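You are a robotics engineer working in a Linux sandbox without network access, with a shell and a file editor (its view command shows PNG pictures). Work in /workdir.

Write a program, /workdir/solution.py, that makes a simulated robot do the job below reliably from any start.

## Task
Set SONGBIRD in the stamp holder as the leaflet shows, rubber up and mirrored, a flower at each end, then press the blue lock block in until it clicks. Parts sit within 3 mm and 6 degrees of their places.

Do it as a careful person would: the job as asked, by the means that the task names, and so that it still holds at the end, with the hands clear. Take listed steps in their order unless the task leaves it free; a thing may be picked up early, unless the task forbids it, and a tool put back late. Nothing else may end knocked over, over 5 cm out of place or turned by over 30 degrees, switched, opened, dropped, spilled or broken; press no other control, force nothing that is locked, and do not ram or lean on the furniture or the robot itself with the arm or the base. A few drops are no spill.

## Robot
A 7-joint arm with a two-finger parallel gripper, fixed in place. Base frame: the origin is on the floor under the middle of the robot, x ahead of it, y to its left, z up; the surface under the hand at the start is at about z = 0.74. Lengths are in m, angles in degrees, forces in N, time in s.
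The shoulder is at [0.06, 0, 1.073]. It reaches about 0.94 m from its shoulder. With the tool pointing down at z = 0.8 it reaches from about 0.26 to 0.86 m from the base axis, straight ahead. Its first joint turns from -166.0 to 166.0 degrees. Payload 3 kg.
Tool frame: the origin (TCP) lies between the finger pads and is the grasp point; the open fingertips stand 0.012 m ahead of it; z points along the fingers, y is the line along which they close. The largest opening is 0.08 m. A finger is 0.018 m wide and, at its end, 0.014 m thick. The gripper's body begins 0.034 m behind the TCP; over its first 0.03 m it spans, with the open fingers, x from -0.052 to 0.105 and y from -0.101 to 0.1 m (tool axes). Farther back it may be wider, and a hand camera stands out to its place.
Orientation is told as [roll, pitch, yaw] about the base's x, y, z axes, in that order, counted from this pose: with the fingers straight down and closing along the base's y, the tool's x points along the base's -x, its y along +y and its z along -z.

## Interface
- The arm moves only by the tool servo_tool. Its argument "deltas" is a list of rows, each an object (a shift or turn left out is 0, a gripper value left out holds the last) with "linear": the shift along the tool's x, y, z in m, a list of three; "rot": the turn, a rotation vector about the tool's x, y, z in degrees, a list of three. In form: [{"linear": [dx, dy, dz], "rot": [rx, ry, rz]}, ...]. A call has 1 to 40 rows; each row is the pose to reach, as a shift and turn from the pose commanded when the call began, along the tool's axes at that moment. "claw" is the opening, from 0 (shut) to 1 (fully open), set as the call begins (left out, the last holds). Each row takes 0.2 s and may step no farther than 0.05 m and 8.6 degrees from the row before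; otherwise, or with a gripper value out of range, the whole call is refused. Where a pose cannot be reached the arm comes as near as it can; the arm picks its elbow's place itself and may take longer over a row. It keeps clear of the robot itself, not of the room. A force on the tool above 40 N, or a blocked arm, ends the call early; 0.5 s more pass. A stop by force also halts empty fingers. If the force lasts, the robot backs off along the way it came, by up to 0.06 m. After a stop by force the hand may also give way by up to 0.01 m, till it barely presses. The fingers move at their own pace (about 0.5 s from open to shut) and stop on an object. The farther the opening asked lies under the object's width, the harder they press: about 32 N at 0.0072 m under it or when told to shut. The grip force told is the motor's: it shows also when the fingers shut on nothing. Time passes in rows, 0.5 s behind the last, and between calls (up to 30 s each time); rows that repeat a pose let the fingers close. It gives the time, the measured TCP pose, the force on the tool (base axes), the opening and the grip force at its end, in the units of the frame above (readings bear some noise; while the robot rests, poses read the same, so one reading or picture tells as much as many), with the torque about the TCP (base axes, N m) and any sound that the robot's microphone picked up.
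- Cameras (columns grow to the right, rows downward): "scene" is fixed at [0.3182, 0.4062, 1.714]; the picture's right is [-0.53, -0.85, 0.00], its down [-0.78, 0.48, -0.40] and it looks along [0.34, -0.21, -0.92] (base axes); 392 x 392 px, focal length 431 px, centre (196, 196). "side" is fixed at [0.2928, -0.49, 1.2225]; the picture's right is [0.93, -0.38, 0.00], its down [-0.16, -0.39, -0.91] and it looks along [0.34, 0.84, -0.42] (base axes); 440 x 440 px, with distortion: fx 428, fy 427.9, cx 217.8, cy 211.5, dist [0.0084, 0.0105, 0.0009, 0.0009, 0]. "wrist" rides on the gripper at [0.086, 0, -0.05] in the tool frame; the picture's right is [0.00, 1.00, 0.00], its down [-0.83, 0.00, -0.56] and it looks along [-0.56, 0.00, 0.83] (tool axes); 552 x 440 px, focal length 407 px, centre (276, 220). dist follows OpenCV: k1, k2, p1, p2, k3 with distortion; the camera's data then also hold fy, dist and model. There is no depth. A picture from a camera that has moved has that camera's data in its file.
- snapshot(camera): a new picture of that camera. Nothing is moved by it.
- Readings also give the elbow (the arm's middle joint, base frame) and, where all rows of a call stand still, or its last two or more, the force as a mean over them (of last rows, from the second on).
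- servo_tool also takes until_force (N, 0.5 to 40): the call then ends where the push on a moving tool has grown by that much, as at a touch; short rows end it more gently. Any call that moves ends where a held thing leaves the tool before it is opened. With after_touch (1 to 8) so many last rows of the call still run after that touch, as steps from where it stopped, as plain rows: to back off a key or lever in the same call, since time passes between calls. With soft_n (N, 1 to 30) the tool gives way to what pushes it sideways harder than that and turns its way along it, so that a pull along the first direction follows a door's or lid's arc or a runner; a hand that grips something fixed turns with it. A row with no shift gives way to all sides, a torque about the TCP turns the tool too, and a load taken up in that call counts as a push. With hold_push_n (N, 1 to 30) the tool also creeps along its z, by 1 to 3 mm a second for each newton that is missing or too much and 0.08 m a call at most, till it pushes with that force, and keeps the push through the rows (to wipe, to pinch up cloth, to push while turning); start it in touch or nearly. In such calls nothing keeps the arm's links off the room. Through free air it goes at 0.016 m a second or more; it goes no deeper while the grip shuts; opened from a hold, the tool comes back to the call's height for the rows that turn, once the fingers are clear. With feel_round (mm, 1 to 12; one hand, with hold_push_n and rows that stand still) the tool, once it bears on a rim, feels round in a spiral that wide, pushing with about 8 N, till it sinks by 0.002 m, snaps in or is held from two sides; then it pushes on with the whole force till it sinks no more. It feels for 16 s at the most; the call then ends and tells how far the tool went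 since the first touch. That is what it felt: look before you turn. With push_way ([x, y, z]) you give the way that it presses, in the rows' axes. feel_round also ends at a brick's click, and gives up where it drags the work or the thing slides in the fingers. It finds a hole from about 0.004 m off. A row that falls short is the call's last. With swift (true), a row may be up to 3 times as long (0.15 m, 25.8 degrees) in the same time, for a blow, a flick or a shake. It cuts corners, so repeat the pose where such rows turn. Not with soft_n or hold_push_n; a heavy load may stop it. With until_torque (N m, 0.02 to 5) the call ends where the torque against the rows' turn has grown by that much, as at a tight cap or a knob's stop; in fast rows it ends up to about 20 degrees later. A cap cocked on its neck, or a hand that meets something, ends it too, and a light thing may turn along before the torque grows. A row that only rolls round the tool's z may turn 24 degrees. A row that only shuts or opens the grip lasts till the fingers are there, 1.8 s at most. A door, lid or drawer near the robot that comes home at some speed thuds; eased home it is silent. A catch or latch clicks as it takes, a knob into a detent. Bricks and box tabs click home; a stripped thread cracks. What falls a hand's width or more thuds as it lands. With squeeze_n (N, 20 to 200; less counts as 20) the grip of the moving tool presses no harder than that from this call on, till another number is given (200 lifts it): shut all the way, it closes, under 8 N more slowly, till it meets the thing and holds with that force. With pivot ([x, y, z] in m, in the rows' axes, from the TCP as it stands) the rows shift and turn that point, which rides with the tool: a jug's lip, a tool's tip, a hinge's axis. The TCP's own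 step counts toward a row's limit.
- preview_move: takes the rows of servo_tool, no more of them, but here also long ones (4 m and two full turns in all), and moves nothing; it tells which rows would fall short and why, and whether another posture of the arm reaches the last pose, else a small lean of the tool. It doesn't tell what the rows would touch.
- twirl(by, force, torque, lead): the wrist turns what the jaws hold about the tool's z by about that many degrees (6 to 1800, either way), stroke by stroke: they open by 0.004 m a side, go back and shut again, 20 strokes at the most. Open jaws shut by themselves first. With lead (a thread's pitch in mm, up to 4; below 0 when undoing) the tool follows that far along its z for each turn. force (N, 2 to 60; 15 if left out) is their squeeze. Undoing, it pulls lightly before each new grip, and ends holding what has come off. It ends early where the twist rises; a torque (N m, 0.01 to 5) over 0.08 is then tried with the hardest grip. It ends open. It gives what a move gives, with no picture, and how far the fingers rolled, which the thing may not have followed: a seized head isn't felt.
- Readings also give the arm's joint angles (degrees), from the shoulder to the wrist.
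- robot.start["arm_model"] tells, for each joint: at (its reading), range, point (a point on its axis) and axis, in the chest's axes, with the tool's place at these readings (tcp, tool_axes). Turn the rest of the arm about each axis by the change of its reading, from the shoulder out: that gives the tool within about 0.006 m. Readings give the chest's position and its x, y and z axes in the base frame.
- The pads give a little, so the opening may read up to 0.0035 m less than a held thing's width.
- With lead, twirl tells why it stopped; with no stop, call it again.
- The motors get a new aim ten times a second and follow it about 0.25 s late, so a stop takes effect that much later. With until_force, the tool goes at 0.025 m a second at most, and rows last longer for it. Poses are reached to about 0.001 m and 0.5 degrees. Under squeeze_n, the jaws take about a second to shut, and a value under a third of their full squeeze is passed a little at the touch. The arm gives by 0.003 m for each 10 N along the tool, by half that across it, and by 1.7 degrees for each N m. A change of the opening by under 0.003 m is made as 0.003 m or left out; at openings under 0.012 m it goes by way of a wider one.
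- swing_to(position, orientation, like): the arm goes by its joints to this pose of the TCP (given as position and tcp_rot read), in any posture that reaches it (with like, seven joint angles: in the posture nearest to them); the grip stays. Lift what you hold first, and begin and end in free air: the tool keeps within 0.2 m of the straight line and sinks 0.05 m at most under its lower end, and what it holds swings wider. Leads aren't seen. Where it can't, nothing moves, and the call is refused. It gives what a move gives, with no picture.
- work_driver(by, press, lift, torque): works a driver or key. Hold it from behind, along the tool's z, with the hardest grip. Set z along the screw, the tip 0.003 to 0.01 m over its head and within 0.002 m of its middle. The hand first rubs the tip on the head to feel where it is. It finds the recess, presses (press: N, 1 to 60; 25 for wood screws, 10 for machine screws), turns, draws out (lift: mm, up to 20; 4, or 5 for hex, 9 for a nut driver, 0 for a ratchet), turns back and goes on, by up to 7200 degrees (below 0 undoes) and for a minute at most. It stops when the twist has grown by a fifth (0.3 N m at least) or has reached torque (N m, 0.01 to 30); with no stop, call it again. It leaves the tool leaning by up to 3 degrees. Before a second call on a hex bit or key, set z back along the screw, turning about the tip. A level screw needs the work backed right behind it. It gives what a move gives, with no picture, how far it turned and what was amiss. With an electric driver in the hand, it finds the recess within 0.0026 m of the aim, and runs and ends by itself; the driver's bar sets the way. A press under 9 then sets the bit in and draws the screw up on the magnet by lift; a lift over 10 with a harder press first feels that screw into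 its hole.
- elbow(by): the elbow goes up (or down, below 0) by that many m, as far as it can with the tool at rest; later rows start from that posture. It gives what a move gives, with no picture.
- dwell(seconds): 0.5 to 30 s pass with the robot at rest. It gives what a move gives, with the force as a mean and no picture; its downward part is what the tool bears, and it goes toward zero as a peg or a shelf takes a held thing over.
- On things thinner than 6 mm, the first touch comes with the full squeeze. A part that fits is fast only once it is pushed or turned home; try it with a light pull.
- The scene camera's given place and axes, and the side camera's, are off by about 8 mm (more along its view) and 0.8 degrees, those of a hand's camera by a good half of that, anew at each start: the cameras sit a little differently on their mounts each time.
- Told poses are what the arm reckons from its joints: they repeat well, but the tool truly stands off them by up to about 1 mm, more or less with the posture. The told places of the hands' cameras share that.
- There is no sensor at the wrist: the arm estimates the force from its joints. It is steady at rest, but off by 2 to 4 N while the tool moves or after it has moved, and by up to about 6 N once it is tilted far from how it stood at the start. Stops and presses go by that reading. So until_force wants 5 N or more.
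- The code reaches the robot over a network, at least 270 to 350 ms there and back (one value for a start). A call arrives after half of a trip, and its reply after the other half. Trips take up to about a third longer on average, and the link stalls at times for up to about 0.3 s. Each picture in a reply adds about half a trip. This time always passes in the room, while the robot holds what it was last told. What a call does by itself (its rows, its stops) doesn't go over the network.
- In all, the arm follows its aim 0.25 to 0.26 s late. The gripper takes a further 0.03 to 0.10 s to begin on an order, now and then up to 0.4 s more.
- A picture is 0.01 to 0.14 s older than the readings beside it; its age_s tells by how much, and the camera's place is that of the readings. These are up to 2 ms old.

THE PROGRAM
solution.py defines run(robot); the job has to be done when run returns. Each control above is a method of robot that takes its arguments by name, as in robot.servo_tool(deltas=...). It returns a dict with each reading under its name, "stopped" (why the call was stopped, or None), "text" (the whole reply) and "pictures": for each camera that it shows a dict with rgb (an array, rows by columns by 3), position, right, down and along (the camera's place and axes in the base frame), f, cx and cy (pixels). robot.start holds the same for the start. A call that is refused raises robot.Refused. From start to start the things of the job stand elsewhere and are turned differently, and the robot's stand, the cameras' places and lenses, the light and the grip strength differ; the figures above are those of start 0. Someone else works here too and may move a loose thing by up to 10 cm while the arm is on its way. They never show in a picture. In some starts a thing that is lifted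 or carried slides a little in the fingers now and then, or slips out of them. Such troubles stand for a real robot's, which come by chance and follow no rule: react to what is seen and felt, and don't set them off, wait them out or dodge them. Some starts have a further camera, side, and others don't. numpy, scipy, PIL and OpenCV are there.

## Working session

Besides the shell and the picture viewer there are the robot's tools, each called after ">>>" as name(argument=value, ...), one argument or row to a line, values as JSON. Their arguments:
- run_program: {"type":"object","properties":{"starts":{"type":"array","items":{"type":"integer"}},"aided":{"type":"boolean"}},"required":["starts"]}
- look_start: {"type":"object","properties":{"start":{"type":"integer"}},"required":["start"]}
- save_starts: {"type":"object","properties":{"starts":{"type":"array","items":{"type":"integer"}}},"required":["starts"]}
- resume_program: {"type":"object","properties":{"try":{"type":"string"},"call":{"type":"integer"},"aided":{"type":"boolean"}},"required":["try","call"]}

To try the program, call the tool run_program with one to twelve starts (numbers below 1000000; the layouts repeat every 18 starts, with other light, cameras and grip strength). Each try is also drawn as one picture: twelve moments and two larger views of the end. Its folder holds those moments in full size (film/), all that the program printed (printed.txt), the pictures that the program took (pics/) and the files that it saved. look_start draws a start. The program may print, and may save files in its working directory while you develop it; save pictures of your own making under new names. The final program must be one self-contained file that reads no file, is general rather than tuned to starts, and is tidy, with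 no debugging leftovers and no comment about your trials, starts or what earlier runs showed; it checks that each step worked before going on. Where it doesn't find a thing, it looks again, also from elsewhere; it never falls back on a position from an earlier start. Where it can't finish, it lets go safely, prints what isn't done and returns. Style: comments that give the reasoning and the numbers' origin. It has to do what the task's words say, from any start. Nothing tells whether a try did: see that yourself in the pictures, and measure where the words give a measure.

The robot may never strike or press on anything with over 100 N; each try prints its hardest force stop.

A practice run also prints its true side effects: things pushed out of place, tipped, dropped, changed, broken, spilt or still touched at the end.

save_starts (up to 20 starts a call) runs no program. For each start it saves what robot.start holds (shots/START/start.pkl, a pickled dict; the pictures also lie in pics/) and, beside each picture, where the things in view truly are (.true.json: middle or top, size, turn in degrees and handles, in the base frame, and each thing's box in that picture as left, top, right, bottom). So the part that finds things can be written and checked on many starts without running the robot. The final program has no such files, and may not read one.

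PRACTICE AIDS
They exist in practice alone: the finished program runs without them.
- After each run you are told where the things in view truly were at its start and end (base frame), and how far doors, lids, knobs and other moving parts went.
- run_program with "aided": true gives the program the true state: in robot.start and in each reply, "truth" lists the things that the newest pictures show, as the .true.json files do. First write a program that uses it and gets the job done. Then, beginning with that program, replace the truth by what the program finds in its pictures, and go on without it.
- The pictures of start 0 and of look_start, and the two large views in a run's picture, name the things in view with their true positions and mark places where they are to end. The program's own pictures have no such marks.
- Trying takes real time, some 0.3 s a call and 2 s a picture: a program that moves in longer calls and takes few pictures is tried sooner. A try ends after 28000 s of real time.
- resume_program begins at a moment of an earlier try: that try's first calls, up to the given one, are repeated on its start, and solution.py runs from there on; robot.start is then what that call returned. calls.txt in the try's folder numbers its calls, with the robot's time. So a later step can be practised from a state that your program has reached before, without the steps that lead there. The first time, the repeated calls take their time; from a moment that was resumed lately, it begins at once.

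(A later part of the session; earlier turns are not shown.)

```bash
cd /workdir/dev; cat p4.py
```

```text
# ------------------------------------------------------------------------------------ the job

class Job:
    """What is known of the bench, and the steps of the work."""

    def __init__(self, robot):
        self.arm = Arm(robot)
        self.mat = self.holder = None
        self.loose = []         # the blocks that lie about
        self.row = []           # the parts that are set, with their poses in the holder's frame
        self.held = None        # the block in the fingers, with its pose in the tool's frame

    # ---------------------------------------------------------------- room

    def level_at(self, point):
        """The height of what a block would stand on there: the mat or the table."""
        on_mat = np.all(abs(self.mat.inv()(point)[:2]) < MAT_HALF)
        return self.mat.p[2] - (0 if on_mat else MAT_THICKNESS)

    def leaflet_box(self):
        # The scene camera alone places the mat only to about 30 mm.
        foot = LEAFLET_FOOT - [0 if self.arm.calibrated else 30 * MM, 0, 0]
        return Box(self.mat @ Pose(foot, turn('y', LEAFLET_LEAN)), (0, -1, -0.1), (0.5, 1, 0.32))

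    def holder_boxes(self):
        return [Box(self.holder, BASE_LOW, BASE_HIGH),
                Box(self.holder, (-RIM_HALF[0], -RIM_HALF[1], BASE_HIGH[2]), (*RIM_HALF, 0))]

    def row_boxes(self, holder=None):
        return [part.shape.box((holder or self.holder) @ part.pose) for part in self.row]

    def held_boxes(self, tool):
        return [self.held.shape.box(tool @ self.held.pose)] if self.held else []

    def obstacles(self, but=None):
        return [Box(self.mat, (-2, -2, -1), (2, 2, -MAT_THICKNESS)), self.leaflet_box(),
                Box(self.mat, (-MAT_HALF[0], -MAT_HALF[1], -1), (*MAT_HALF, 0)),
                *(Box(self.mat, *rail) for rail in RAILS), *self.holder_boxes(), *self.row_boxes(),
                *(block.box for block in self.loose if block is not but)]

    def hand_boxes(self, tool, opening):
        return finger_boxes(tool, opening) + body_boxes(tool)

    def headroom(self, tool):
        """How far hand and load are above the level for travel: 9 mm over a filled holder."""
        top = self.mat.p[2] + 44 * MM
        if self.holder:
            top = max(top, self.holder(rectangle(*RIM_HALF, 16 * MM))[:, 2].max())
        boxes = self.hand_boxes(tool, self.arm.opening) + self.held_boxes(tool)
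        return min(box.pose.p[2] - abs(box.pose.R[2]) @ box.half for box in boxes) - top - 9 * MM

    def above(self, tool):
        """The pose, raised to the level for travel if it is lower."""
        return tool.shifted(max(0, -self.headroom(tool)) * UP)

    def off_leaflet(self, tool):
        return least_gap(self.hand_boxes(tool, FULL_OPENING), [self.leaflet_box()]) > 2 * MM

    def route(self, goal):
        """A way through free air to the goal: straight, or else drawn back from the leaflet."""
        start = self.above(self.arm.aim)
        for back in (0, 0.03, 0.06, 0.1, 0.15):
            away = -back * self.mat.R[:, 0]
            corners = [start, start.shifted(away), goal.shifted(away), goal] if back else [start, goal]
            poses = [self.above(pose) for a, b in zip(corners, corners[1:]) for pose in between(a, b, 0.035)]
            if all(self.off_leaflet(pose) and stretch(pose) < 0.714 for pose in poses[:-1]):
                return [start] + poses if norm(start.p - self.arm.aim.p) > MM else poses
        raise Trouble('found no free way')

    def follow(self, corners, step=0.04, **options):
        """Moves straight from corner to corner, minding what is held. Gives why it stopped, if so."""
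        corners = [self.arm.aim] + corners
        stopped = self.arm.run([pose for a, b in zip(corners, corners[1:]) for pose in between(a, b, step)], **options)
        if self.held and self.arm.opening < self.width_held() - 4 * MM:
            kind, self.held = self.held.kind, None
            raise Trouble(f'{kind} slipped out of the fingers')
        return stopped

    def travel(self, goal, **options):
        for _ in range(2):
            stopped = self.follow(self.route(goal), 0.045, **options)
            if not stopped:
                return
        raise Trouble(f'a move was stopped: {stopped}')

    def lower(self, tool):
        """Goes down to the pose, or till the force grows by 8 N. A stop takes 0.25 s, so the last
        4 mm, where a touch is due, are done at 4 mm a second. Gives why it stopped, if so."""
        near = tool.shifted(4 * MM * UP)
        return self.follow([near], 3 * MM, until_force=8) or self.follow([tool], 0.8 * MM, until_force=8)

    def width_held(self):
        return 2 * abs(self.held.pose.R[1]) @ self.held.shape.half

    # ---------------------------------------------------------------- looking

    def look_at(self, target, distance, yaw=None, pitch=30, merit=None):
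        """Takes a picture of the target from the reachable pose nearest to that yaw (else the present
        one) and pitch. The camera looks straight down at a pitch of 34; 0 has the fingers plumb."""
        yaw = lean_and_yaw(self.arm.aim)[1] if yaw is None else yaw
        # The fingers hide the picture's foot, so the target is put 6 degrees over its middle.
        ahead = (self.arm.seat @ self.arm.mount)(distance * np.array([0, -0.1, 1]))
        choices = []
        for way, lean in grid(yaw + np.arange(-180, 180, 15), (30, 20, 10, 0, -10, -20)):
            R = turn('yz', [lean, way]) @ TOOL_DOWN
            tool = Pose(target - R @ ahead, R)
            if reachable(tool):
                cost = abs(lean_and_yaw(tool)[1] - yaw) / 10 + abs(lean - pitch)
                choices.append((cost - (merit(tool(self.arm.seat.p)) if merit else 0), tool))
        for _, tool in sorted(choices, key=lambda choice: choice[0]):
            if self.headroom(tool) >= 0 and self.off_leaflet(tool):
                self.travel(tool)
                return self.arm.look()
        raise Trouble('found no place to look from')

    def locate_mat(self):
        """Finds the mat roughly, by the scene camera, or failing that by the wrist camera."""
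        z = TABLE_Z + MAT_THICKNESS
        for camera in ('scene', 'wrist', 'scene'):
            self.mat = find_mat([View(self.arm.robot.snapshot(camera=camera)['pictures'][camera])], z, 5 * MM)
            if self.mat:
                return
            # The arm may be in the way: swing it aside, level, about the base.
            self.arm.move(Pose(R=turn('z', -25 * np.sign(self.arm.aim.p[1]))) @ self.arm.aim)
        raise Trouble('found no mat')

    def locate_holder(self):
        """Searches for the holder, first where it was or at the mat's near edge, then all around."""
        spots = [self.mat([x, y, 0]) for x, y in ((-0.11, 0), (0, 0), (-0.11, 0.2), (-0.11, -0.2), (-0.25, 0))]
        for pitch, (spot, way) in zip(itertools.cycle((30, 15)), itertools.product(
                ([self.holder.p] if self.holder else []) + spots, (0, 90))):
            view = self.look_at(spot, 0.38, bearing(spot) + way, pitch)
            found = find_holder(view, self.mat.p[2] - BASE_LOW[2], self.held_boxes(view.tool))
            log('holder found', fmt(found))  # DEV
            if found:
                self.holder = found
                return view
        raise Trouble('found no holder')

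    def calibrate(self):
        """Finds the camera's true seat: the one with which views from all round agree on the rim."""
        views = [self.locate_holder()]
        mount, holder = self.arm.mount, self.holder
        for way, pitch in ((-70, 0), (-30, 30), (20, 0), (70, 30), (120, 0), (170, 30)):
            views.append(self.look_at(holder.p, 0.25, bearing(holder.p) + way, pitch))
            holder, mount, support = fit(holder, rim_edges(), views, (24, 14, 8, 4, 2, 2), (10, 10, 10, 3, 3, 3),
                                         mount=mount)
            log('calibrate', fmt(holder), Pose().step_to(mount, np.eye(3)) / np.repeat([MM, DEG], 3), support)  # DEV
        if support.min() < 0.7:
            raise Trouble('the views of the holder do not agree')
        self.holder, self.arm.mount = holder, mount
        if holder.tilt < 0.7:       # lying flat, it tells the mat's level
            self.mat = self.mat.at_height(holder.p[2] + BASE_LOW[2])
        return views

    def scan(self, view):
        """Brings the list of loose blocks up to date with a picture. Gives those that it shows."""
        fixed = self.holder_boxes() + self.row_boxes() + self.held_boxes(view.tool)
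        seen = []
        for reader, mask, height, areas in ((read_glyph, view.red > 0.5, 25 * MM, (30, 330)),
                                            (read_lock, view.blue, 12 * MM, (400, 1300))):
            for patch, middle in blobs(view, mask, self.mat.p[2] + height, *areas):
                middle = view.on_level(view.project(middle), self.level_at(middle) + height)
                if self.leaflet_box().distance(middle) < 0 or any(box.cuts(view.cam.p, middle, 1) for box in fixed):
                    continue
                others = fixed + [block.box for block in self.loose if norm(block.pose.p - middle) > 22 * MM]
                block = reader(view, patch, middle, others)
                if block:
                    seen.append(self.note(read_foot(view, block, others) if block.kind in TWO_WAY else block))
        # A block whose place now shows bare mat has been moved.
        for block in [block for block in self.loose if block not in seen]:
            spots = block.pose(grid((-0.6, 0, 0.6), (-0.6, 0, 0.6), [0.5]) * block.shape.half)
            if np.mean(view.sample(view.green * view.open, spots)) > 0.6:
                log('gone', block.kind, fmt(block.pose))  # DEV
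                self.loose.remove(block)
        log('scan', ' '.join(f'{b.kind}{"" if b.sure else "?"}{miss(b)}' for b in seen))  # DEV
        return seen

    def note(self, block):
        """Enters a sighting. Gives the entry, which keeps the closer look if the block has not moved."""
        flipped = block.pose @ Pose(R=turn('z', 180))
        for known in self.loose:
            if known.kind == block.kind and norm(known.pose.p - block.pose.p) < 12 * MM:
                if not block.sure and known.pose.near(flipped, 12 * MM, 25):
                    block.pose = flipped
                sure = block.sure or (known.sure and known.pose.near(block.pose, 12 * MM, 25))
                if block.seen_from < known.seen_from + 0.03 or not known.pose.near(block.pose, 3 * MM, 6):
                    known.pose, known.seen_from = block.pose, block.seen_from
                known.sure = sure
                return known
        # There is one block of each kind but the flower, and no two blocks share a place.
        self.loose = [known for known in self.loose if norm(known.pose.p - block.pose.p) >= 12 * MM
                      and (known.kind != block.kind or block.kind == 'flower')] + [block]
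        return block

    def missing(self):
        """The kinds still needed that have not been found."""
        have = [block.kind for block in self.loose]
        need = ROW[len(self.row):]
        return [kind for kind in set(need) if need.count(kind) > have.count(kind)]

    def survey(self, views=()):
        """Looks the mat over. While a part is missing, looks again from other sides and around it."""
        views = list(views)
        side = 1 if self.mat.inv()(self.arm.aim.p)[1] > 0 else -1
        for y in side * np.array([0.3, 0.1, -0.1, -0.3]):
            spot = self.mat([0.04, y, 0])
            views.append(self.look_at(spot, 0.3, bearing(spot)))
        if not self.arm.calibrated:
            self.mat = find_mat(views, self.mat.p[2], 2 * MM) or self.mat
            self.arm.calibrated = True
            log('mat', fmt(self.mat))  # DEV
        for view in views:
            self.scan(view)
        for x, way in ((0.08, 60), (-0.08, 0), (0.08, -60), (-0.22, 90)):
            side = -side
            for y in side * np.array([0.38, 0.19, 0, -0.19, -0.38]):
                if not self.missing():
                    return
                log('missing', self.missing())  # DEV
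                spot = self.mat([x, y, 0])
                self.scan(self.look_at(spot, 0.24, bearing(spot) + way))

    def find_foot(self, block):
        """Looks at the end faces of a block that could be either way round."""
        others = self.holder_boxes() + [other.box for other in self.loose if other is not block]
        eyes = []

        def merit(eye):
            side = np.sign(block.pose.inv()(eye)[1])
            face = block.pose(grid((-4, 4), [13.5 * side], (-5, 8)) * MM)
            hidden = any(box.cuts(eye, face, 1).any() for box in others)
            again = any(norm(eye - old) < 0.05 for old in eyes)
            return 200 * (abs(unit(eye - block.pose.p) @ block.pose.R[:, 1]) - hidden - again)

        while not block.sure and block in self.loose and len(eyes) < 3:
            view = self.look_at(block.pose.p, 0.19, pitch=0, merit=merit)
            eyes.append(view.cam.p)
            self.scan(view)

    def track_holder(self, views, reaches, spread):
        """Refits the holder's pose to new pictures, if it is about where it was."""
        others = self.row_boxes() + [box for view in views[-1:] for box in self.held_boxes(view.tool)]
        pose, _, support = fit(self.holder, rim_edges(others), views, reaches, spread, self.holder.R)
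        log('holder', self.holder.step_to(pose, self.holder.R) / np.repeat([MM, DEG], 3), support, fmt(pose))  # DEV
        if support.min() < 0.75:
            return False
        self.holder = pose
        return True

    def view_holder(self):
        """Two views of the holder, to which its pose has been fitted. They stand 15 degrees to either
        side of it: that gives the height of both long edges, and the parts hide neither."""
        for _ in range(3):
            sides = sorted(self.holder(grid([0], (-0.07, 0.07), [0])), key=lambda spot: norm(spot - self.arm.aim.p))
            views = [self.look_at(spot, 0.28) for spot in sides]
            if self.track_holder(views, (12, 8, 4, 2, 1.5), (5, 5, 5, 3, 3, 3)):
                return views
            self.locate_holder()
        raise Trouble('lost sight of the holder')

    def check_row(self):
        """Measures where the holder and each part of the row stand."""
        views = self.view_holder()
        for index, part in enumerate(self.row):
            is_lock = part.kind == 'lock'
            pose, _, support = fit(self.holder @ part.pose, block_edges(part.kind, body=is_lock), views, (4, 2, 1.5),
                                   (2, 1, 2, 0.5, 0.5, 1), self.holder.R)
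            match = body_match(views[1], views[1].blue, 'lock', pose) if is_lock else glyph_match(views[1], part.kind, pose)
            part.pose = self.holder.inv() @ pose
            log('  row', part.kind, place_in_row(index).step_to(part.pose, np.eye(3)) / np.repeat([MM, DEG], 3), support, round(match, 2))  # DEV
        self.scan(views[1])

    def measure_held(self, view):
        """Measures how the block sits in the fingers. The pads fix all but a slide and a swing."""
        tool, last = view.tool, self.held.pose
        edges = block_edges(self.held.kind, self.row_boxes(), on_mat=False)
        pose, _, support = fit(tool @ last, edges, [view], (5, 2.5, 1.5), (1, 0.5, 1, 0.2, 0.15, 0.5), tool.R)
        if support.min() < 0.7:
            guesses = [last.nudged(np.array([x * MM, 0, z * MM, 0, swing * DEG, 0]), np.eye(3))
                       for x, z, swing in grid((0, -3, 3), (0, 2, 4, 6, 8, 10, -2), (0, -10, 10))]
            fits = [fit(tool @ guess, edges, [view], (6, 3, 1.5), (2, 0.5, 2, 0.5, 3, 0.5), tool.R) for guess in guesses]
            best = max(fits, key=lambda found: found[2].prod())
            log('   searched', support, best[2])  # DEV
            if best[2].prod() > support.prod() + 0.1:
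                pose, _, support = best
        log('held', last.step_to(tool.inv() @ pose, np.eye(3)) / np.repeat([MM, DEG], 3), support, fmt(tool.inv() @ pose))  # DEV
        self.held.pose = tool.inv() @ pose

    # ---------------------------------------------------------------- picking up and putting down

    def overhang(self, held):
        """How far the fingers stand out past the face of a part held like that towards its neighbour."""
        tips = held.inv()(grid((-FINGER_HALF, FINGER_HALF), [0], (-8 * MM, FINGER_TIP)))
        return max(0, -SHAPES[ROW[len(self.row)]].half[0] - tips[:, 0].min()) if self.row else 0

    def fits_in_row(self, held):
        """Whether a part held like that (pose in the tool's frame) can be lowered into its place."""
        tool = self.holder @ place_in_row(len(self.row)) @ held.inv()
        return (reachable(tool) and reachable(self.above(tool)) and self.off_leaflet(tool)
                and norm(lean_and_yaw(tool)[0]) < 15 * DEG and abs(held.R[1, 1]) > 0.99 and self.overhang(held) < 2.5 * MM
                and least_gap(finger_boxes(tool, 2 * HALF_LENGTH), self.holder_boxes()) > -MM)

    def room_for(self, tool, width, block):
        """The widest opening up to 4 mm a side with which the hand is clear there, and the room left."""
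        obstacles = self.obstacles(but=block)
        if not (reachable(tool) and reachable(self.above(tool)) and least_gap(body_boxes(tool), obstacles) > MM):
            return None
        for side in (4 * MM, 3 * MM, 2 * MM):
            gap = least_gap(finger_boxes(tool, width + 2 * side), obstacles)
            if gap > 0.6 * side:
                return width + 2 * side, min(side, gap)
        return None

    def setting_grip(self, block, pose):
        """The best grip from which the block at that pose goes straight into the row, or None.

        The fingers take it by its ends, with their tips 13 mm over its foot so that they stay 3 mm
        over the rim, and so far to the LOCK side that they don't overhang its neighbour. Gives the
        cost, the tool's pose, the opening and the block's pose, turned round if that is alike.
        """
        if pose.tilt > 12:
            return None
        least = max(0, FINGER_HALF + 0.8 * MM - block.shape.half[0])
        yaw, choices = lean_and_yaw(self.arm.aim)[1], []
        for about, way, more in grid((0, 180) if block.kind in ('flower', 'lock') else [0], (0, 180), (0, 2, 4)):
            shift = least + more * MM
            grip = Pose([shift, 0, 13 * MM], turn('z', way) @ TOOL_DOWN)
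            turned = pose @ Pose(R=turn('z', about))
            room = shift < block.shape.half[0] - MM and self.room_for(turned @ grip, 2 * HALF_LENGTH, block)
            if room and self.fits_in_row(grip.inv()):
                yaws = [yaw] + [lean_and_yaw(at @ grip)[1] for at in (turned, self.holder @ place_in_row(len(self.row)))]
                cost = np.sum(abs(np.diff(yaws))) / 200 + more - 2 * room[1] / MM
                choices.append((cost, turned @ grip, room[0], turned))
        return min(choices, key=lambda choice: choice[0], default=None)

    def any_grip(self, block):
        """The best grip by which the block can be lifted at all, or None: by either pair of faces,
        off its middle, or leaning out to gain reach. Gives what setting_grip gives."""
        yaw, choices = lean_and_yaw(self.arm.aim)[1], []
        for way, lean, shift in grid((0, 90, 180, 270), (0, -10, 10, -20, 20, -30, 30, -40, 40), (0, -3, 3, -6, 6)):
            width, depth = 2 * block.shape.half[[0, 1] if way % 180 else [1, 0]]
            if abs(shift * MM) > depth / 2 - 2 * MM:
                continue
            # The lowest corner of the fingertips stays 9 mm over the mat, and so over its rails.
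            height = 9 * MM + FINGER_TIP * np.cos(lean * DEG) + FINGER_HALF * abs(np.sin(lean * DEG)) - HALF_HEIGHT
            tool = block.pose @ Pose(R=turn('z', way)) @ Pose([shift * MM, 0, height], turn('y', lean) @ TOOL_DOWN)
            room = self.room_for(tool, width, block)
            if room:
                cost = (abs(lean_and_yaw(tool)[1] - yaw) / 200 + abs(lean) / 8 + abs(shift) / 3 - 2 * room[1] / MM
                        + max(0, stretch(tool) - 0.69) / (5 * MM))
                choices.append((cost, tool, room[0], block.pose))
        return min(choices, key=lambda choice: choice[0], default=None)

    def pick(self, block, choose_grip):
        """Looks at the block from over its grip until the grip holds good, then lifts it."""
        for _ in range(4):
            grip = choose_grip()
            if not grip:
                raise Trouble(f'found no grip on {block.kind}')
            self.travel(self.above(grip[1]).shifted(15 * MM * UP), claw=grip[2] / FULL_OPENING)
            if block not in self.scan(self.arm.look()):
                block.seen_from = np.inf
                if block not in self.loose or block not in self.scan(self.look_at(block.pose.p, 0.2)):
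                    self.loose = [other for other in self.loose if other is not block]
                    raise Trouble(f'{block.kind} is not where it was')
            grip = choose_grip()
            if grip and grip[1].at_height(0).near(self.arm.pose.at_height(0), 8 * MM, 10):
                break
        else:
            raise Trouble(f'could not line up over {block.kind}')
        _, tool, opening, block.pose = grip
        log('pick', block.kind, fmt(tool), 'opening', opening)  # DEV
        self.follow([tool.at_height(block.box.corners()[:, 2].max() + 24 * MM)], claw=opening / FULL_OPENING)
        stopped = self.follow([tool], 5 * MM, until_force=8)
        if stopped:
            raise Trouble(f'the fingers met something beside {block.kind}: {stopped}')
        self.arm.grip(0)
        in_hand = self.arm.pose.inv() @ block.pose
        self.held = Block(block.kind, in_hand.shifted([0, -in_hand.p[1], 0]), block.sure)
        self.loose.remove(block)
        # The pads give, so the opening reads up to 3.5 mm under the width.
        if not -4 * MM < self.arm.opening - self.width_held() < 1.5 * MM:
            self.held = None
            self.arm.grip(opening)
            raise Trouble(f'the fingers did not close on {block.kind}')
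        self.follow([self.above(self.arm.aim)], 0.02)
        self.measure_held(self.arm.look())

    def release(self):
        """Opens by 3.5 mm a side, which is clear of the block and of its neighbours, and rises."""
        self.arm.grip(self.width_held() + 7 * MM)
        self.held = None
        self.follow([self.above(self.arm.aim)], 0.02)

    def free_places(self):
        """Spots on the mat with room for the fingers on all sides, the nearest to the hand first."""
        spots = self.mat(grid(np.arange(-0.12, 0.07, 0.02), np.arange(-0.38, 0.39, 0.02), [0]))
        boxes = [block.box for block in self.loose] + self.holder_boxes()
        room = np.min([box.distance(spots + 15 * MM * UP) for box in boxes], 0)
        far = np.maximum(norm((spots - SHOULDER)[:, :2]) - 0.68, 0)
        cost = norm(spots - self.arm.aim.p) + 0.5 * norm(spots - self.holder.p) + 5 * far
        return [spots[i] for i in np.argsort(cost) if room[i] > 45 * MM]

    def put_down(self, to_set=True):
        """Stands the held block on a free spot, turned so that it can go into the row from there."""
        held, yaw = self.held, lean_and_yaw(self.arm.aim)[1]
        for spot in self.free_places()[:40]:
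            choices = []
            for way in range(0, 360, 20):
                pose = Pose(spot + HALF_HEIGHT * UP, turn('z', way))
                tool = pose @ held.pose.inv()
                grip = self.setting_grip(held, pose) if to_set else [0]
                if grip and self.room_for(tool, self.width_held(), None):
                    choices.append((grip[0] + abs(lean_and_yaw(tool)[1] - yaw) / 100, pose))
            if choices:
                break
        else:
            raise Trouble(f'found no free place for {held.kind}')
        pose = min(choices, key=lambda choice: choice[0])[1]
        log('put down', held.kind, fmt(pose))  # DEV
        self.travel(self.above(pose @ held.pose.inv()))
        view = self.arm.look()
        self.measure_held(view)
        tool = pose @ held.pose.inv()
        self.follow([tool.shifted(30 * MM * UP)])
        self.lower(tool)
        block = Block(held.kind, pose, held.sure)
        self.loose.append(block)
        self.release()
        return block

    # ---------------------------------------------------------------- setting

    def tool_for(self, along, up):
        """The tool's pose that holds the part so far along the row and over its place."""
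        return self.holder @ place_in_row(len(self.row)).shifted([along, 0, up]) @ self.held.pose.inv()

    def sight(self):
        """Measures the held part and the rim in one picture, so that the arm's own error drops out.
        Gives the part's offset from its place, or None if the rim is not where it was."""
        view = self.arm.look()
        self.measure_held(view)
        # So short a piece of the rim says little about the holder's tilt, which is therefore kept.
        if not self.track_holder([view], (8, 4, 2, 1.5), (1.5, 1.5, 1.5, 0.05, 0.05, 0.5)):
            return None
        offset = (self.holder.inv() @ view.tool @ self.held.pose).p - place_in_row(len(self.row)).p
        log('offset', offset / MM)  # DEV
        return offset

    def insert(self):
        """Lowers the held part into the trough a little way off its neighbour and slides it up to it."""
        index, kind = len(self.row), self.held.kind
        # From over the trough's middle neither end is in the picture, so first look from near the
        # end on the camera's side.
        side = np.sign(self.tool_for(0, 0).R[:, 0] @ self.holder.R[:, 0])
        self.travel(self.above(self.tool_for(side * max(0, 0.06 - side * place_in_row(index).p[0]), 0)))
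        if self.sight() is None:
            raise Trouble('the holder is not where it was')
        ahead = max(0, self.row[-1].pose.p[0] - place_in_row(index - 1).p[0]) if self.row else 0
        gap = 0 if kind == 'lock' else ahead + self.overhang(self.held.pose) + 2 * MM
        over = TROUGH_DEPTH + 20 * MM       # 4 mm over the neighbours' rubber
        self.follow([self.above(self.tool_for(gap, 0)), self.tool_for(gap, over)])
        for _ in range(3):
            if self.sight() is None:
                raise Trouble('the holder has moved')
            if not self.fits_in_row(self.held.pose):
                raise Trouble(f'{kind} has slid in the fingers')
            self.follow([self.tool_for(gap, over)])
            if kind == 'lock':
                return self.press_lock()
            self.lower(self.tool_for(gap, 0.6 * MM))
            offset = self.sight()
            if offset is not None and offset[2] < 3 * MM:
                break
            self.follow([self.arm.aim.shifted(15 * MM * UP), self.tool_for(gap, over)], 0.01)
        else:
            raise Trouble(f'{kind} did not go in')
        self.follow([self.tool_for(self.overhang(self.held.pose), 0.6 * MM)], MM)
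        self.row.append(Block(kind, place_in_row(index), True))
        self.release()

    def press_lock(self):
        self.follow([self.tool_for(0, 0)], 2 * MM, until_force=8)
        view = self.arm.look()
        self.measure_held(view)
        self.track_holder([view], (6, 3, 1.5, 1.5), (1, 1, 3, 2, 2, 1))
        log('at place', place_in_row(10).step_to(self.holder.inv() @ view.tool @ self.held.pose, np.eye(3)) / np.repeat([MM, DEG], 3))  # DEV
        self.row.append(Block('lock', self.holder.inv() @ view.tool @ self.held.pose, True))
        R = self.arm.aim.R
        self.release()
        top = Pose(self.holder(place_in_row(10).p + (HALF_HEIGHT + FINGER_TIP) * UP), R)
        self.follow([top.shifted(15 * MM * UP)], claw=0)
        for force in (8, 20, 30):
            self.follow([top.shifted(-12 * MM * UP)], 2 * MM, until_force=force)
            view = self.arm.look()
            self.track_holder([view], (10, 6, 3, 1.5, 1.5), (1, 1, 3, 2, 2, 1))
            log('tip', force, self.holder.inv()(view.tool([0, 0, FINGER_TIP])) / MM, self.arm.reading['text'])  # DEV
            self.follow([top.shifted(8 * MM * UP)], 2 * MM)
        self.follow([self.above(self.arm.aim)], 0.02)

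    def set_next(self):
        """Fetches the next part of the row and sets it."""
        kind = ROW[len(self.row)]
        if not any(block.kind == kind for block in self.loose):
            self.survey()
        blocks = [block for block in self.loose if block.kind == kind]
        if not blocks:
            raise Trouble(f'found no {kind}')
        block = min(blocks, key=lambda b: (not self.setting_grip(b, b.pose), norm(b.pose.p - self.arm.aim.p)))
        self.find_foot(block)
        if not (block.sure and self.setting_grip(block, block.pose)):
            self.pick(block, lambda: self.any_grip(block))
            block = self.put_down()
            self.find_foot(block)
        self.pick(block, lambda: self.setting_grip(block, block.pose))
        self.insert()
        self.check_row()

    def work(self):
        self.locate_mat()
        self.survey(self.calibrate())
        for attempt in range(20):
            try:
                while len(self.row) < len(ROW):
                    log('=====', ROW[len(self.row)])  # DEV
                    self.set_next()
                return
            except Trouble as trouble:
                print(trouble)
                log('TROUBLE', trouble)  # DEV
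                self.follow([self.above(self.arm.aim)], 0.02)
                if self.held:
                    self.put_down(False)
                else:
                    self.arm.grip(FULL_OPENING)
                self.check_row()
                if 'slipped' in str(trouble):  # DEV
                    self.survey()  # DEV
                    if self.missing(): return  # DEV


def run(robot):
    Job(robot).work()
```

```bash
cd /workdir/dev; cat x3.py; ls ../runs; ls ../runs/007_start0; cat ../runs/007_start0/log.txt | tail -60 | cut -c1-260
```

```text
def _run(robot):
    global ROW, place_in_row
    lockplace = place_in_row(10); ROW = ['lock']; place_in_row = lambda i: lockplace
    j = load_job(robot, FOLDER, CALL)
    j.sight()
    for dx, dy in ((0, 0), (-.7, 0), (.7, 0), (0, .6), (0, -.6), (-1.4, 0), (1.4, 0)):
        side = j.holder.R[:, 1] * dy * MM
        j.follow([j.tool_for(dx * MM, 11 * MM).shifted(side)], 3 * MM)
        st = j.follow([j.tool_for(dx * MM, 3 * MM).shifted(side)], 0.8 * MM, until_force=6)
        F = j.arm.reading['force']; off = j.sight()
        print(dx, dy, bool(st), F, off / MM)
        if off[2] < 5.5 * MM: break
    j.release()
    top = j.holder @ Pose(lockplace.p + (HALF_HEIGHT + FINGER_TIP) * UP, np.diag([1., -1, -1]))
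    j.follow([top.shifted(10 * MM * UP)], claw=0)
    j.follow([top.shifted(-6 * MM * UP)], 1 * MM, until_force=6)
    for f in (6, 10, 14, 18, 22, 26, 30):
        r = robot.servo_tool(deltas=[{}] * 10, hold_push_n=f)
        j.arm.take(r); j.arm.aim = j.arm.pose
        view = j.arm.look()
        j.track_holder([view], (10, 6, 3, 1.5, 1.5), (1, 1, 3, 2, 2, 1))
        tip = j.holder.inv()(view.tool([0, 0, FINGER_TIP]))
        print(f, r.get('mean force'), r['stopped'] or '', r.get('heard', ''), 'tip', tip / MM, round(j.holder.tilt, 1), _tz()[0][2:])
        top = j.holder @ Pose([PIN_X, 0, tip[2]] + FINGER_TIP * UP, np.diag([1., -1, -1]))
        if not top.near(j.arm.pose, 1, 1.5): j.follow([top], 2 * MM, until_force=15)
    j.follow([j.arm.aim.shifted(20 * MM * UP)], 2 * MM)
    j.arm.look(); print(_tz())
FOLDER, CALL = '011_start0', 38
002_start2
003_start0
004_start10
004_start15
004_start16
005_start17
005_start9
006_start17
007_start0
007_start17
008_start0
009_start5
010_start0
011_start0
011_start5
012_start5
013_start0
calls.pkl
calls.txt
film
film.png
log.txt
pics
printed.txt
solution.py
states.pkl
chest position: [-0.0002, -0.0, 1.0731]
chest axes: [[1.0, 0.0, 0.0], [0.0, 1.0, 0.0001], [0.0, -0.0001, 1.0]]
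stops so far: 1, the hardest at 40 N
stopped in row 10: the force on the tool changed by as much as was asked; the commanded pose now lies on the row's line, as far along as the tool got
   move [485.7 203.2 808.3 y-125.8 t178.5]  err [ 0.51 -0.39 -1.4   0.15  0.33  0.09] t 912.2 F [-1.1, 0.5, 0.7] w 0.0 J [-35  34  54 138 -56  32  10]  {'stops so far': '1, the hardest at 40 N'}
   move [485.7 203.2 788.3 y-125.8 t178.5] {'until_force': 20} err [-0.29 -0.29 13.2  -0.23 -0.01 -0.12] t 914.6 F [-1.5, 0.1, 5.1] w 0.0 J [-34  34  52 138 -58  31  12] stopped in row 8: the force on the tool changed by as much as was asked; the commanded pos
   look #606
holder [ 0.51 -0.53  0.8   1.37  1.08 -0.14] [1.] [534.6 270.6 778.2 y-125.9 t5.3]
tip 20 [82.5   1.22 16.43] t: 914.6
position: [0.4854, 0.2029, 0.8015]
tcp_rot: [-1.0, -1.0, 54.1]
force: [-1.5, 0.1, 5.1]
ft_torque: [0.08, -0.09, 0.11]
grip_width: 0.0
grip_force: 23.2
joint angles: [-33.8, 33.6, 52.0, 138.3, -57.7, 31.1, 11.8]
elbow: [0.2769, -0.0671, 1.3082]
joints allow a turn about the tool's z of: [190.0, -230.0]
chest position: [-0.0003, -0.0, 1.0731]
chest axes: [[1.0, 0.0, 0.0001], [0.0, 1.0, 0.0001], [-0.0001, -0.0001, 1.0]]
stops so far: 1, the hardest at 40 N
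stopped in row 8: the force on the tool changed by as much as was asked; the commanded pose now lies on the row's line, as far along as the tool got
   move [485.7 203.2 808.3 y-125.8 t178.5]  err [ 0.71 -0.49 -1.4   0.06  0.39 -0.11] t 917.0 F [-2.1, 1.0, 1.3] w 0.0 J [-35  33  53 138 -56  32  10]  {'stops so far': '1, the hardest at 40 N'}
   move [485.7 203.2 788.3 y-125.8 t178.5] {'until_force': 30} err [-0.39  0.11 12.8   0.29 -0.15 -0.11] t 919.8 F [-4.1, 0.3, 7.9] w 0.0 J [-34  34  52 138 -58  30  12] stopped in row 10: the force on the tool changed by as much as was asked; the commanded po
   look #609
holder [ 0.06 -0.32  0.27  0.4   0.51 -0.01] [1.] [534.2 270.7 778.5 y-125.8 t5.9]
tip 30 [81.8   1.29 16.33] t: 919.8
position: [0.4853, 0.2033, 0.8011]
tcp_rot: [-0.8, -1.5, 54.1]
force: [-4.1, 0.3, 7.9]
ft_torque: [-0.08, -0.01, 0.06]
grip_width: 0.0
grip_force: 22.5
joint angles: [-33.6, 33.5, 51.6, 138.4, -57.5, 30.3, 11.6]
elbow: [0.277, -0.0658, 1.308]
joints allow a turn about the tool's z of: [190.0, -230.0]
chest position: [-0.0003, -0.0, 1.0731]
chest axes: [[1.0, 0.0, 0.0001], [0.0, 1.0, 0.0001], [-0.0001, -0.0001, 1.0]]
stops so far: 1, the hardest at 40 N
stopped in row 10: the force on the tool changed by as much as was asked; the commanded pose now lies on the row's line, as far along as the tool got
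   move [485.7 203.2 808.3 y-125.8 t178.5]  err [ 0.71 -0.09 -1.2  -0.11  0.15 -0.11] t 922.2 F [-1.4, 2.4, 2.1] w 0.0 J [-34  33  53 138 -56  31  10]  {'stops so far': '1, the hardest at 40 N'}
   move [485.9 203.2 824.2 y-125.8 t178.6]  err [ 0.5  -0.76 -0.89  0.06  0.13 -0.08] t 923.4 F [-1.3, 2.3, 1.0] w 0.0 J [-37  31  56 139 -52  32   8]  {'stops so far': '1, the hardest at 40 N'}
   move [506.1 225.7 974.1 y-125.9 t180.0]  err [ 0.37 -0.37 -0.61  0.22 -0.04  0.05] t 925.7 F [-1.3, 1.8, 0.3] w 0.0 J [-63  23  92 134 -30  51  -6]  {'stops so far': '1, the hardest at 40 N'}
   look #613
   move [567.6 310.7 974.4 y-125.8 t150.0]  err [ 0.93 -0.42 -0.99  0.13  0.01  0.29] t 928.9 F [-0.2, -1.5, -0.3] w 0.0 J [ -4  44  53  84 -36 100   0]  {'stops so far': '1, the hardest at 40 N'}
   look #615
holder [-1.7  -0.34 -2.49 -1.86 -3.13  0.21] [0.99 1.  ] [535.2 272.3 776.1 y-125.8 t2.7]
  row flower [ 1.21  0.07  2.4   0.03 -0.92  0.14] [0.97 1.  ] 0.84
  row D [ 0.65  0.44  2.49  0.68  0.76 -0.54] [1.   0.99] 0.73
  row R [ 0.31  0.13  2.45  0.02  1.53 -0.4 ] [1. 1.] 0.7
  row I [ 0.27  0.07  1.75  0.17  0.32 -0.28] [1. 1.] 0.63
  row B [ 0.    0.21  1.9   0.15  0.81 -0.25] [1. 1.] 0.69
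  row G [ 0.24  0.29  1.72 -0.38  0.56 -0.41] [1. 1.] 0.65
  row N [-0.25  0.47  1.51  0.07  0.95 -0.14] [0.96 0.99] 0.68
  row O [-0.46  0.45  1.12 -0.07  0.61 -0.43] [0.98 0.98] 0.69
  row S [-0.48  0.86  1.27  0.09 -0.02 -0.24] [1. 1.] 0.65
  row flower [-0.77  0.71  0.57 -0.02 -0.02  0.07] [0.97 1.  ] 0.74
  row lock [ 0.24 -0.07  2.87 -1.19 -0.59  0.2 ] [0.84 0.59] 0.79
scan 
cpu 32.688700356
```

View /workdir/start0/pics/000_side.png

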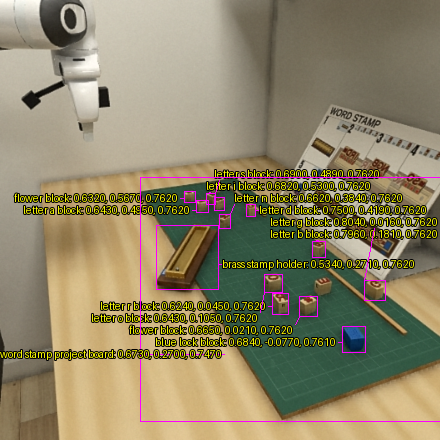

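```bash
cd /workdir/runs; cat 013_start0/printed.txt | cut -c1-220; echo; cat 012_start5/printed.txt | cut -c1-220; grep -n "TROUBLE\|slipped\|=====" 007_start17/log.txt | head -30; grep -n "" 007_start17/log.txt | sed -n '/===== B/,/TROUBLE/p' | cut -c1-200 | tail -30
```

```text
0 0 True [-1.3, 0.6, 3.9] [0.52 0.18 8.07]
-0.7 0 True [-2.1, 3.0, 5.2] [-0.45 -0.41  9.04]
0.7 0 False [-2.7, 3.0, 2.4] [-0.4   0.46  6.86]
0 0.6 True [-1.1, 2.6, 0.5] [1.86 0.35 9.37]
0 -0.6 True [-1.9, 0.5, 0.7] [2.33 0.34 9.65]
Traceback (most recent call last):
  File "solution.py", line 1293, in run
    try: _run(_Proxy(robot))
         ~~~~^^^^^^^^^^^^^^^
  File "solution.py", line 1318, in _run
    print(dx, dy, bool(st), F, off / MM)
                               ~~~~^~~~
TypeError: unsupported operand type(s) for /: 'NoneType' and 'float'


0 0 True [0.8, 0.9, 0.8] [-0.8   0.09  7.61]
-0.7 0 True [1.1, 1.0, 0.7] [0.03 0.13 8.39]
0.7 0 True [0.8, 1.9, 0.6] [ 0.89 -0.03  8.37]
0 0.6 True [0.9, 1.4, 0.1] [-0.19 -0.17  8.29]
0 -0.6 True [0.6, 2.0, -0.4] [-0.5  -0.26  7.92]
-1.4 0 False [0.4, 0.9, 0.2] [ 1.66 -0.3   3.95]
6 [-0.62, 1.14, 5.64]   tip [83.24  0.3  16.61] 0.3 (0, [0.768, 0.793])
10 [-2.41, -0.3, 9.95]   tip [83.26  0.15 16.52] 0.3 (0, [0.768, 0.793])
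14 [-2.89, -0.89, 13.83]   tip [83.18  0.16 16.42] 0.4 (0, [0.768, 0.793])
18 [-3.7, -1.57, 17.37]  snap tip [83.41 -0.13 15.45] 0.5 (0, [0.767, 0.792])
22 [-5.42, -4.76, 21.75]   tip [83.78  0.05 15.46] 0.4 (0, [0.767, 0.792])
26 [-4.57, -4.86, 25.73]   tip [83.82  0.16 15.49] 0.7 (0, [0.767, 0.792])
30 [-5.8, -5.91, 29.86]   tip [84.05  0.24 15.44] 0.5 (0, [0.767, 0.792])
[([0.493, 0.349, 0.779], 121.0, 0, [0.767, 0.792])]
58:===== flower
97:===== D
136:===== R
175:===== I
218:===== B
249:TROUBLE B slipped out of the fingers
220:   look #119
221:scan B(-0.1,-0.7,0.3,1)
222:pick B [807.9 0.3 770.3 y171.8 t180.0] opening 0.0251
223:   move [807.9 0.3 799.0 y171.8 t180.0] {'claw': np.float64(0.31375000000000003)} err [ 0.08  0.51  0.35 -0.01 -0.1  -0.13] t 199.6 F [-0.1, 0.5, -0.4] w 0.0253 J [-18  60  27  72 -28  55  22]  
224:   move [807.9 0.3 770.3 y171.8 t180.0] {'until_force': 8} err [ 0.08 -0.39 -0.05 -0.11 -0.08 -0.13] t 201.8 F [0.6, 1.6, 0.8] w 0.0253 J [-17  63  26  70 -29  53  21]  
225:   move [807.9 0.2 770.2 y171.8 t180.0] {'claw': 0.0} err [ 0.06 -0.38  0.06 -0.08 -0.06 -0.09] t 203.2 F [0.7, 1.5, 0.9] w 0.0165 J [-17  63  26  70 -29  53  21]  
226:   move [808.0 0.1 823.4 y171.8 t179.9]  err [ 0.04  0.24 -0.2   0.05 -0.06 -0.06] t 204.8 F [0.5, 1.1, -0.4] w 0.0165 J [-18  57  27  72 -27  56  21]  
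227:   look #124
228:held [-0.63 -0.1   0.   -0.02 -0.01 -0.05] [0.89 0.8 ] [-0.5 -0.1 9.0 y89.8 t179.9]
229:put down B [730.5 18.3 761.1 y100.0 t0.0]
230:   move [730.0 18.3 823.4 y-170.2 t179.9]  err [-0.64 -0.02 -0.18  0.08  0.21  0.08] t 207.0 F [-0.1, -0.3, -1.0] w 0.0165 J [-26  46  32  97 -32  47  10]  
231:   look #126
232:held [ 0.14 -0.08 -0.1  -0.02 -0.01 -0.04] [1.  0.8] [-0.3 -0.2 9.0 y89.8 t179.8]
233:   move [730.2 18.4 800.1 y-170.2 t179.8]  err [ 0.23 -0.54  0.01  0.09  0.2   0.12] t 208.7 F [-0.6, -1.0, -0.9] w 0.0165 J [-25  48  31  96 -33  45  11]  
234:   move [730.2 18.4 770.1 y-170.2 t179.8] {'until_force': 8} err [ 0.43 -0.44  0.61  0.09  0.2   0.12] t 211.1 F [-1.2, -0.2, -0.4] w 0.0165 J [-24  51  29  95 -34  43  11]  
235:   move [730.3 18.3 770.3 y-170.2 t179.9] {'claw': 0.3031478253273739} err [ 0.3  -0.4   0.53  0.07  0.14  0.08] t 212.4 F [-1.2, -0.2, -0.3] w 0.0245 J [-24  51  29  95 -34  43  11]  
236:   move [730.4 18.2 814.4 y-170.2 t179.9]  err [-0.49  0.12  0.53  0.05  0.1   0.06] t 214.0 F [0.1, 0.5, -0.5] w 0.0245 J [-26  47  32  97 -32  46  11]  
237:   move [730.3 19.5 829.3 y100.0 t180.0] {'claw': 0.42500000000000004} err [-0.02  0.38  0.26  0.    0.   -0.2 ] t 217.4 F [0.6, -0.3, -0.6] w 0.0346 J [-12  40  16  98 -15  43  91]  
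238:   look #132
239:scan B(-0.0,-0.5,0.3,0) O(-0.5,-1.5,0.3,-0)
240:pick B [729.8 18.7 774.3 y100.3 t180.0] opening 0.034
241:   move [729.8 18.7 799.0 y100.3 t180.0] {'claw': 0.42500000000000004} err [0.23 0.27 0.4  0.01 0.01 0.1 ] t 219.2 F [0.5, 0.0, -0.6] w 0.0346 J [-13  44  16  98 -17  41  92]  
242:   move [729.8 18.7 774.3 y100.3 t180.0] {'until_force': 8} err [ 0.13 -0.33 -0.6   0.01  0.01  0.1 ] t 221.2 F [0.8, 0.5, -0.1] w 0.0346 J [-12  47  15  97 -18  39  92]  
243:   move [729.8 18.6 774.1 y100.3 t180.0] {'claw': 0.0} err [ 0.09 -0.23 -0.32  0.    0.    0.07] t 222.6 F [0.7, 0.5, -0.1] w 0.0253 J [-12  47  15  97 -18  39  92]  
244:   move [729.8 18.6 826.8 y100.4 t180.0]  err [-0.73 -0.06 -0.04  0.    0.   -0.05] t 224.2 F [-0.4, 0.7, -0.6] w 0.0253 J [-13  41  16  99 -15  43  90]  
245:   look #137
246:   searched [1.  0.5] [1.   0.65]
247:held [-0.83 -0.1   0.54  0.13  9.75 -0.16] [1.   0.65] [-1.7 -0.1 13.0 y-0.0 t170.3]
248:   move [538.5 158.0 827.0 y106.6 t170.0]  err [ 92.71 -67.79   1.05   4.35   0.5   -3.16] t 226.8 F [0.9, 1.1, -0.1] w 0.0 J [ -6  28  15 121 -23  33 104] stopped in row 5: the held thing left th
249:TROUBLE B slipped out of the fingers
```

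```bash
cd /workdir/dev; cat x1.py | head -30; cat x2.py; for r in 008_start0 009_start5 010_start0 011_start0 011_start5; do echo == $r; cat ../runs/$r/printed.txt | cut -c1-200 | head -24; done; grep -l feel_round ../runs/*/solution.py
```

```text
_run0 = _run
def load_job(robot, folder, n):
    st = pickle.load(open(f'/workdir/runs/{folder}/states.pkl', 'rb'))[n]
    P = lambda p: p and Pose(*p); B = lambda b: b and Block(b[0], P(b[1]), b[2])
    if 'position' not in robot.start or 'wrist' not in robot.start.get('pictures', {}):
        r = robot.dwell(seconds=0.5); r['pictures'] = robot.snapshot(camera='wrist')['pictures']; robot.start = r
    j = Job(robot)
    j.mat, j.holder, j.row, j.loose, j.held = P(st['mat']), P(st['holder']), [B(b) for b in st['row']], [B(b) for b in st['loose']], B(st['held'])
    j.arm.mount, j.arm.calibrated = P(st['mount']), True
    return j
def _run(robot):
    j = load_job(robot, '007_start0', 603)
    top = Pose(j.holder(place_in_row(10).p + (HALF_HEIGHT + FINGER_TIP) * UP), j.arm.aim.R)
    j.follow([top.shifted(5 * MM * UP)], 2 * MM)
    j.follow([top.shifted(-6 * MM * UP)], 1 * MM, until_force=6)
    for f in (8, 14, 20, 25, 30):
        r = robot.servo_tool(deltas=[{}] * 15, hold_push_n=f)
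        j.arm.take(r); j.arm.aim = j.arm.pose
        print(f, r['position'], r['force'], r.get('mean force'), r['stopped'], extras(r))
        view = j.arm.look()
        j.track_holder([view], (10, 6, 3, 1.5, 1.5), (1, 1, 3, 2, 2, 1))
        print('  tip', j.holder.inv()(view.tool([0, 0, FINGER_TIP])) / MM, j.holder.tilt)
    j.follow([j.arm.aim.shifted(20 * MM * UP)], 2 * MM)
    j.follow([j.above(j.arm.aim)], 0.02)
    j.check_row()
def _tz():
    return [(t['centre'], t['yaw'], t.get('tilt'), t.get('foot_top_z')) for t in _TRUTH.get('now', []) if 'lock b' in t['name']]
def press_lock(self):
    goal = self.tool_for(0, 0)
    self.follow([self.tool_for(0, 12 * MM)], 3 * MM, until_force=8)
    out = []
    for up in (9, 8, 7, 6, 5, 4, 3, 2, 1, 0, -1, -2, -3):
        self.arm.run([goal.shifted(up * MM * UP)] * 3)
        r = self.arm.reading
        out.append(f"{up}:{(self.arm.pose.p[2] - goal.p[2]) / MM:.1f}/{r['mean force'][2]:.0f}{r.get('heard', '')}")
    print(*out)
    self.arm.look(); print(_tz())
    self.row.append(Block('lock', place_in_row(10), True))
    self.release()
Job.press_lock = press_lock
_pir = place_in_row
_sg = Job.setting_grip
def _run(robot):
    global ROW, place_in_row, grid
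    j = Job(robot)
    flip = robot.start['position'][0] != 0.3675
    j.locate_mat(); j.survey(j.calibrate())
    lockplace = _pir(10)
    ROW = ['lock']; place_in_row = lambda i: lockplace
    true = [t for t in robot.start['truth'] if 'lock b' in t['name']][0]['yaw']
    def sg(self, block, pose):
        global grid
        g = grid
        about = 0 if abs(wrap(pose.yaw - true - 180 * flip)) < 90 else 180
        grid = lambda *a: g([about], *a[1:]) if len(a) == 3 and tuple(a[1]) == (0, 180) and tuple(a[2]) == (0, 2, 4) else g(*a)
        try: return _sg(self, block, pose)
        finally: grid = g
    Job.setting_grip = sg
    j.set_next()
    print('flip', flip, _tz())
== 008_start0
8 [0.4858, 0.203, 0.8007] [-1.8, -0.5, 6.9] [-2.17, -0.32, 6.68] None {'stops so far': '1, the hardest at 40 N'}
  tip [81.97  1.98 16.72] 5.413265284092046
14 [0.4859, 0.2031, 0.8004] [-6.2, -1.4, 16.4] [-4.44, -1.17, 13.78] None {'stops so far': '1, the hardest at 40 N'}
  tip [81.66  2.49 16.23] 6.784243859211422
20 [0.486, 0.2032, 0.8004] [-6.8, -1.4, 19.2] [-6.64, -1.66, 19.54] None {'stops so far': '1, the hardest at 40 N'}
  tip [81.62  2.52 16.19] 7.056517605203425
25 [0.4859, 0.2034, 0.8003] [-6.4, -2.5, 24.2] [-6.45, -2.65, 24.19] None {'stops so far': '1, the hardest at 40 N'}
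  tip [81.65  2.41 16.09] 7.173730173385427
30 [0.4861, 0.2035, 0.8002] [-9.8, -2.6, 30.8] [-9.4, -2.52, 29.74] None {'stops so far': '1, the hardest at 40 N'}
  tip [81.66  2.48 15.97] 7.411386090621178
== 009_start5
11 [-0.07, 1.28, 1.1] [ 0.3  0.2 11.1] 12.8  
10 [0.06, 0.93, 0.99] [-0.6  0.3 10.1] 12.9  
9 [0.11, 1.32, 0.96] [0.1 0.2 9. ] 13.0  
8 [-0.09, 1.66, 2.36] [-0.2  0.3  8.3] 13.1  
7 [-0.33, 1.36, 3.98] [-0.2  0.3  8.2] 13.1  
6 [-1.47, 2.32, 5.86] [-0.5  0.4  7.9] 13.1  
5 [-3.02, 1.58, 10.33] [-0.6  0.2  7.7] 13.1  
4 [-3.54, 1.39, 12.16] [-0.9  0.4  7.4] 13.1  
3 [-0.58, 2.98, 0.28] [-0.8  0.2  1.6] 11.3  {'heard': 'snap'}
ool(deltas=[
              ~~~~~~~~~~~~~~~~~~~~~^^^^^^^^^
        {'linear': step[:3].tolist(), 'rot': (step[3:] / DEG).tolist()} for step in steps], **options))
        ^^^^^^^^^^^^^^^^^^^^^^^^^^^^^^^^^^^^^^^^^^^^^^^^^^^^^^^^^^^^^^^^^^^^^^^^^^^^^^^^^^^^^^^^^^^^^^
  File "solution.py", line 1286, in g
    out = f(**k); _CALLS.append((n, k, out))
           ~~~~~~~~~~~~^^
Refused: row 1 steps farther than a row can; nothing moved

== 010_start0
10 [-2.94, 0.77, 1.66] [-0.9 -0.3 10.1] 2.4   ([0.486, 0.205, 0.786], 2, [0.773, 0.799])
8 [-2.95, 1.03, 1.28] [0.1 0.5 7.9] 2.7   ([0.486, 0.203, 0.784], 2, [0.771, 0.797])
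7 [-2.39, 0.6, 1.87] [0.2 0.3 6.9] 2.9   ([0.486, 0.203, 0.783], 2, [0.77, 0.796])
6 [-2.55, -1.16, 2.2] [-0.2  0.3  5.8] 3.1   ([0.487, 0.204, 0.782], 2, [0.769, 0.795])
5 [0.46, -0.71, 2.67] [-0.2 -0.3  4.8] 3.3   ([0.486, 0.204, 0.781], 1, [0.768, 0.794])
4 [-0.03, -0.03, 2.33] [-0.1 -0.3  3.8] 3.5   ([0.486, 0.204, 0.78], 1, [0.767, 0.792])
3 [-1.35, 0.06, 2.9] [-0.  -0.2  2.7] 3.5   ([0.486, 0.204, 0.779], 2, [0.766, 0.792])
2 [-3.08, 1.0, 3.21] [-0.   0.3  1.8] 3.6   ([0.486, 0.204, 0.778], 1, [0.765, 0.791])
1 [-2.9, 0.76, 5.21] [-0.   0.3  1.8] 3.7   ([0.486, 0.204, 0.778], 2, [0.765, 0.791])
0 [-3.48, 0.43, 7.65] [-0.   0.4  1.7] 4.4   ([0.486, 0.204, 0.778], 2, [0.765, 0.79])
-1 [-3.92, 1.62, 8.12] [-0.2  0.6  2. ] 6.1   ([0.486, 0.204, 0.777], 1, [0.764, 0.789])
-2 [-5.56, 0.07, 10.99] [-0.5  0.7  2. ] 8.1   ([0.485, 0.204, 0.775], 1, [0.763, 0.788])
-3 [-6.22, -0.2, 13.61] [-0.5  0.7  2. ] 8.2   ([0.485, 0.204, 0.775], 1, [0.763, 0.788])
-4 [-7.57, -0.94, 19.06] [-0.5  0.7  1.9] 8.4   ([0.485, 0.204, 0.775], 2, [0.763, 0.788])
-5 [-8.92, -1.72, 24.7] [-0.5  0.6  1.7] 8.5   ([0.485, 0.204, 0.775], 2, [0.762, 0.788])
== 011_start0
9:9.4/3 8:8.8/5 7:6.8/3 6:5.9/2 5:4.7/2 4:3.9/2 3:3.2/1 2:2.1/0 1:2.0/3 0:1.4/5 -1:0.8/6 -2:-0.3/9 -3:-0.4/12
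[([0.485, 0.204, 0.775], -125.0, 2, [0.763, 0.788])]
flip False [([0.486, 0.204, 0.778], -125.0, 2, [0.765, 0.791])]
== 011_start5
 line 1293, in run
    try: _run(_Proxy(robot))
         ~~~~^^^^^^^^^^^^^^^
  File "solution.py", line 1331, in _run
    j.set_next()
    ~~~~~~~~~~^^
  File "solution.py", line 1230, in set_next
    self.insert()
    ~~~~~~~~~~~^^
  File "solution.py", line 1184, in insert
    return self.press_lock()
           ~~~~~~~~~~~~~~~^^
  File "solution.py", line 1307, in press_lock
    out.append(f"{up}:{(self.arm.pose.p[2] - goal.p[2]) / MM:.1f}/{r['mean force'][2]:.0f}{r.get('heard', '')}")
                                                                   ~^^^^^^^^^^^^^^
KeyError: 'mean force'
```

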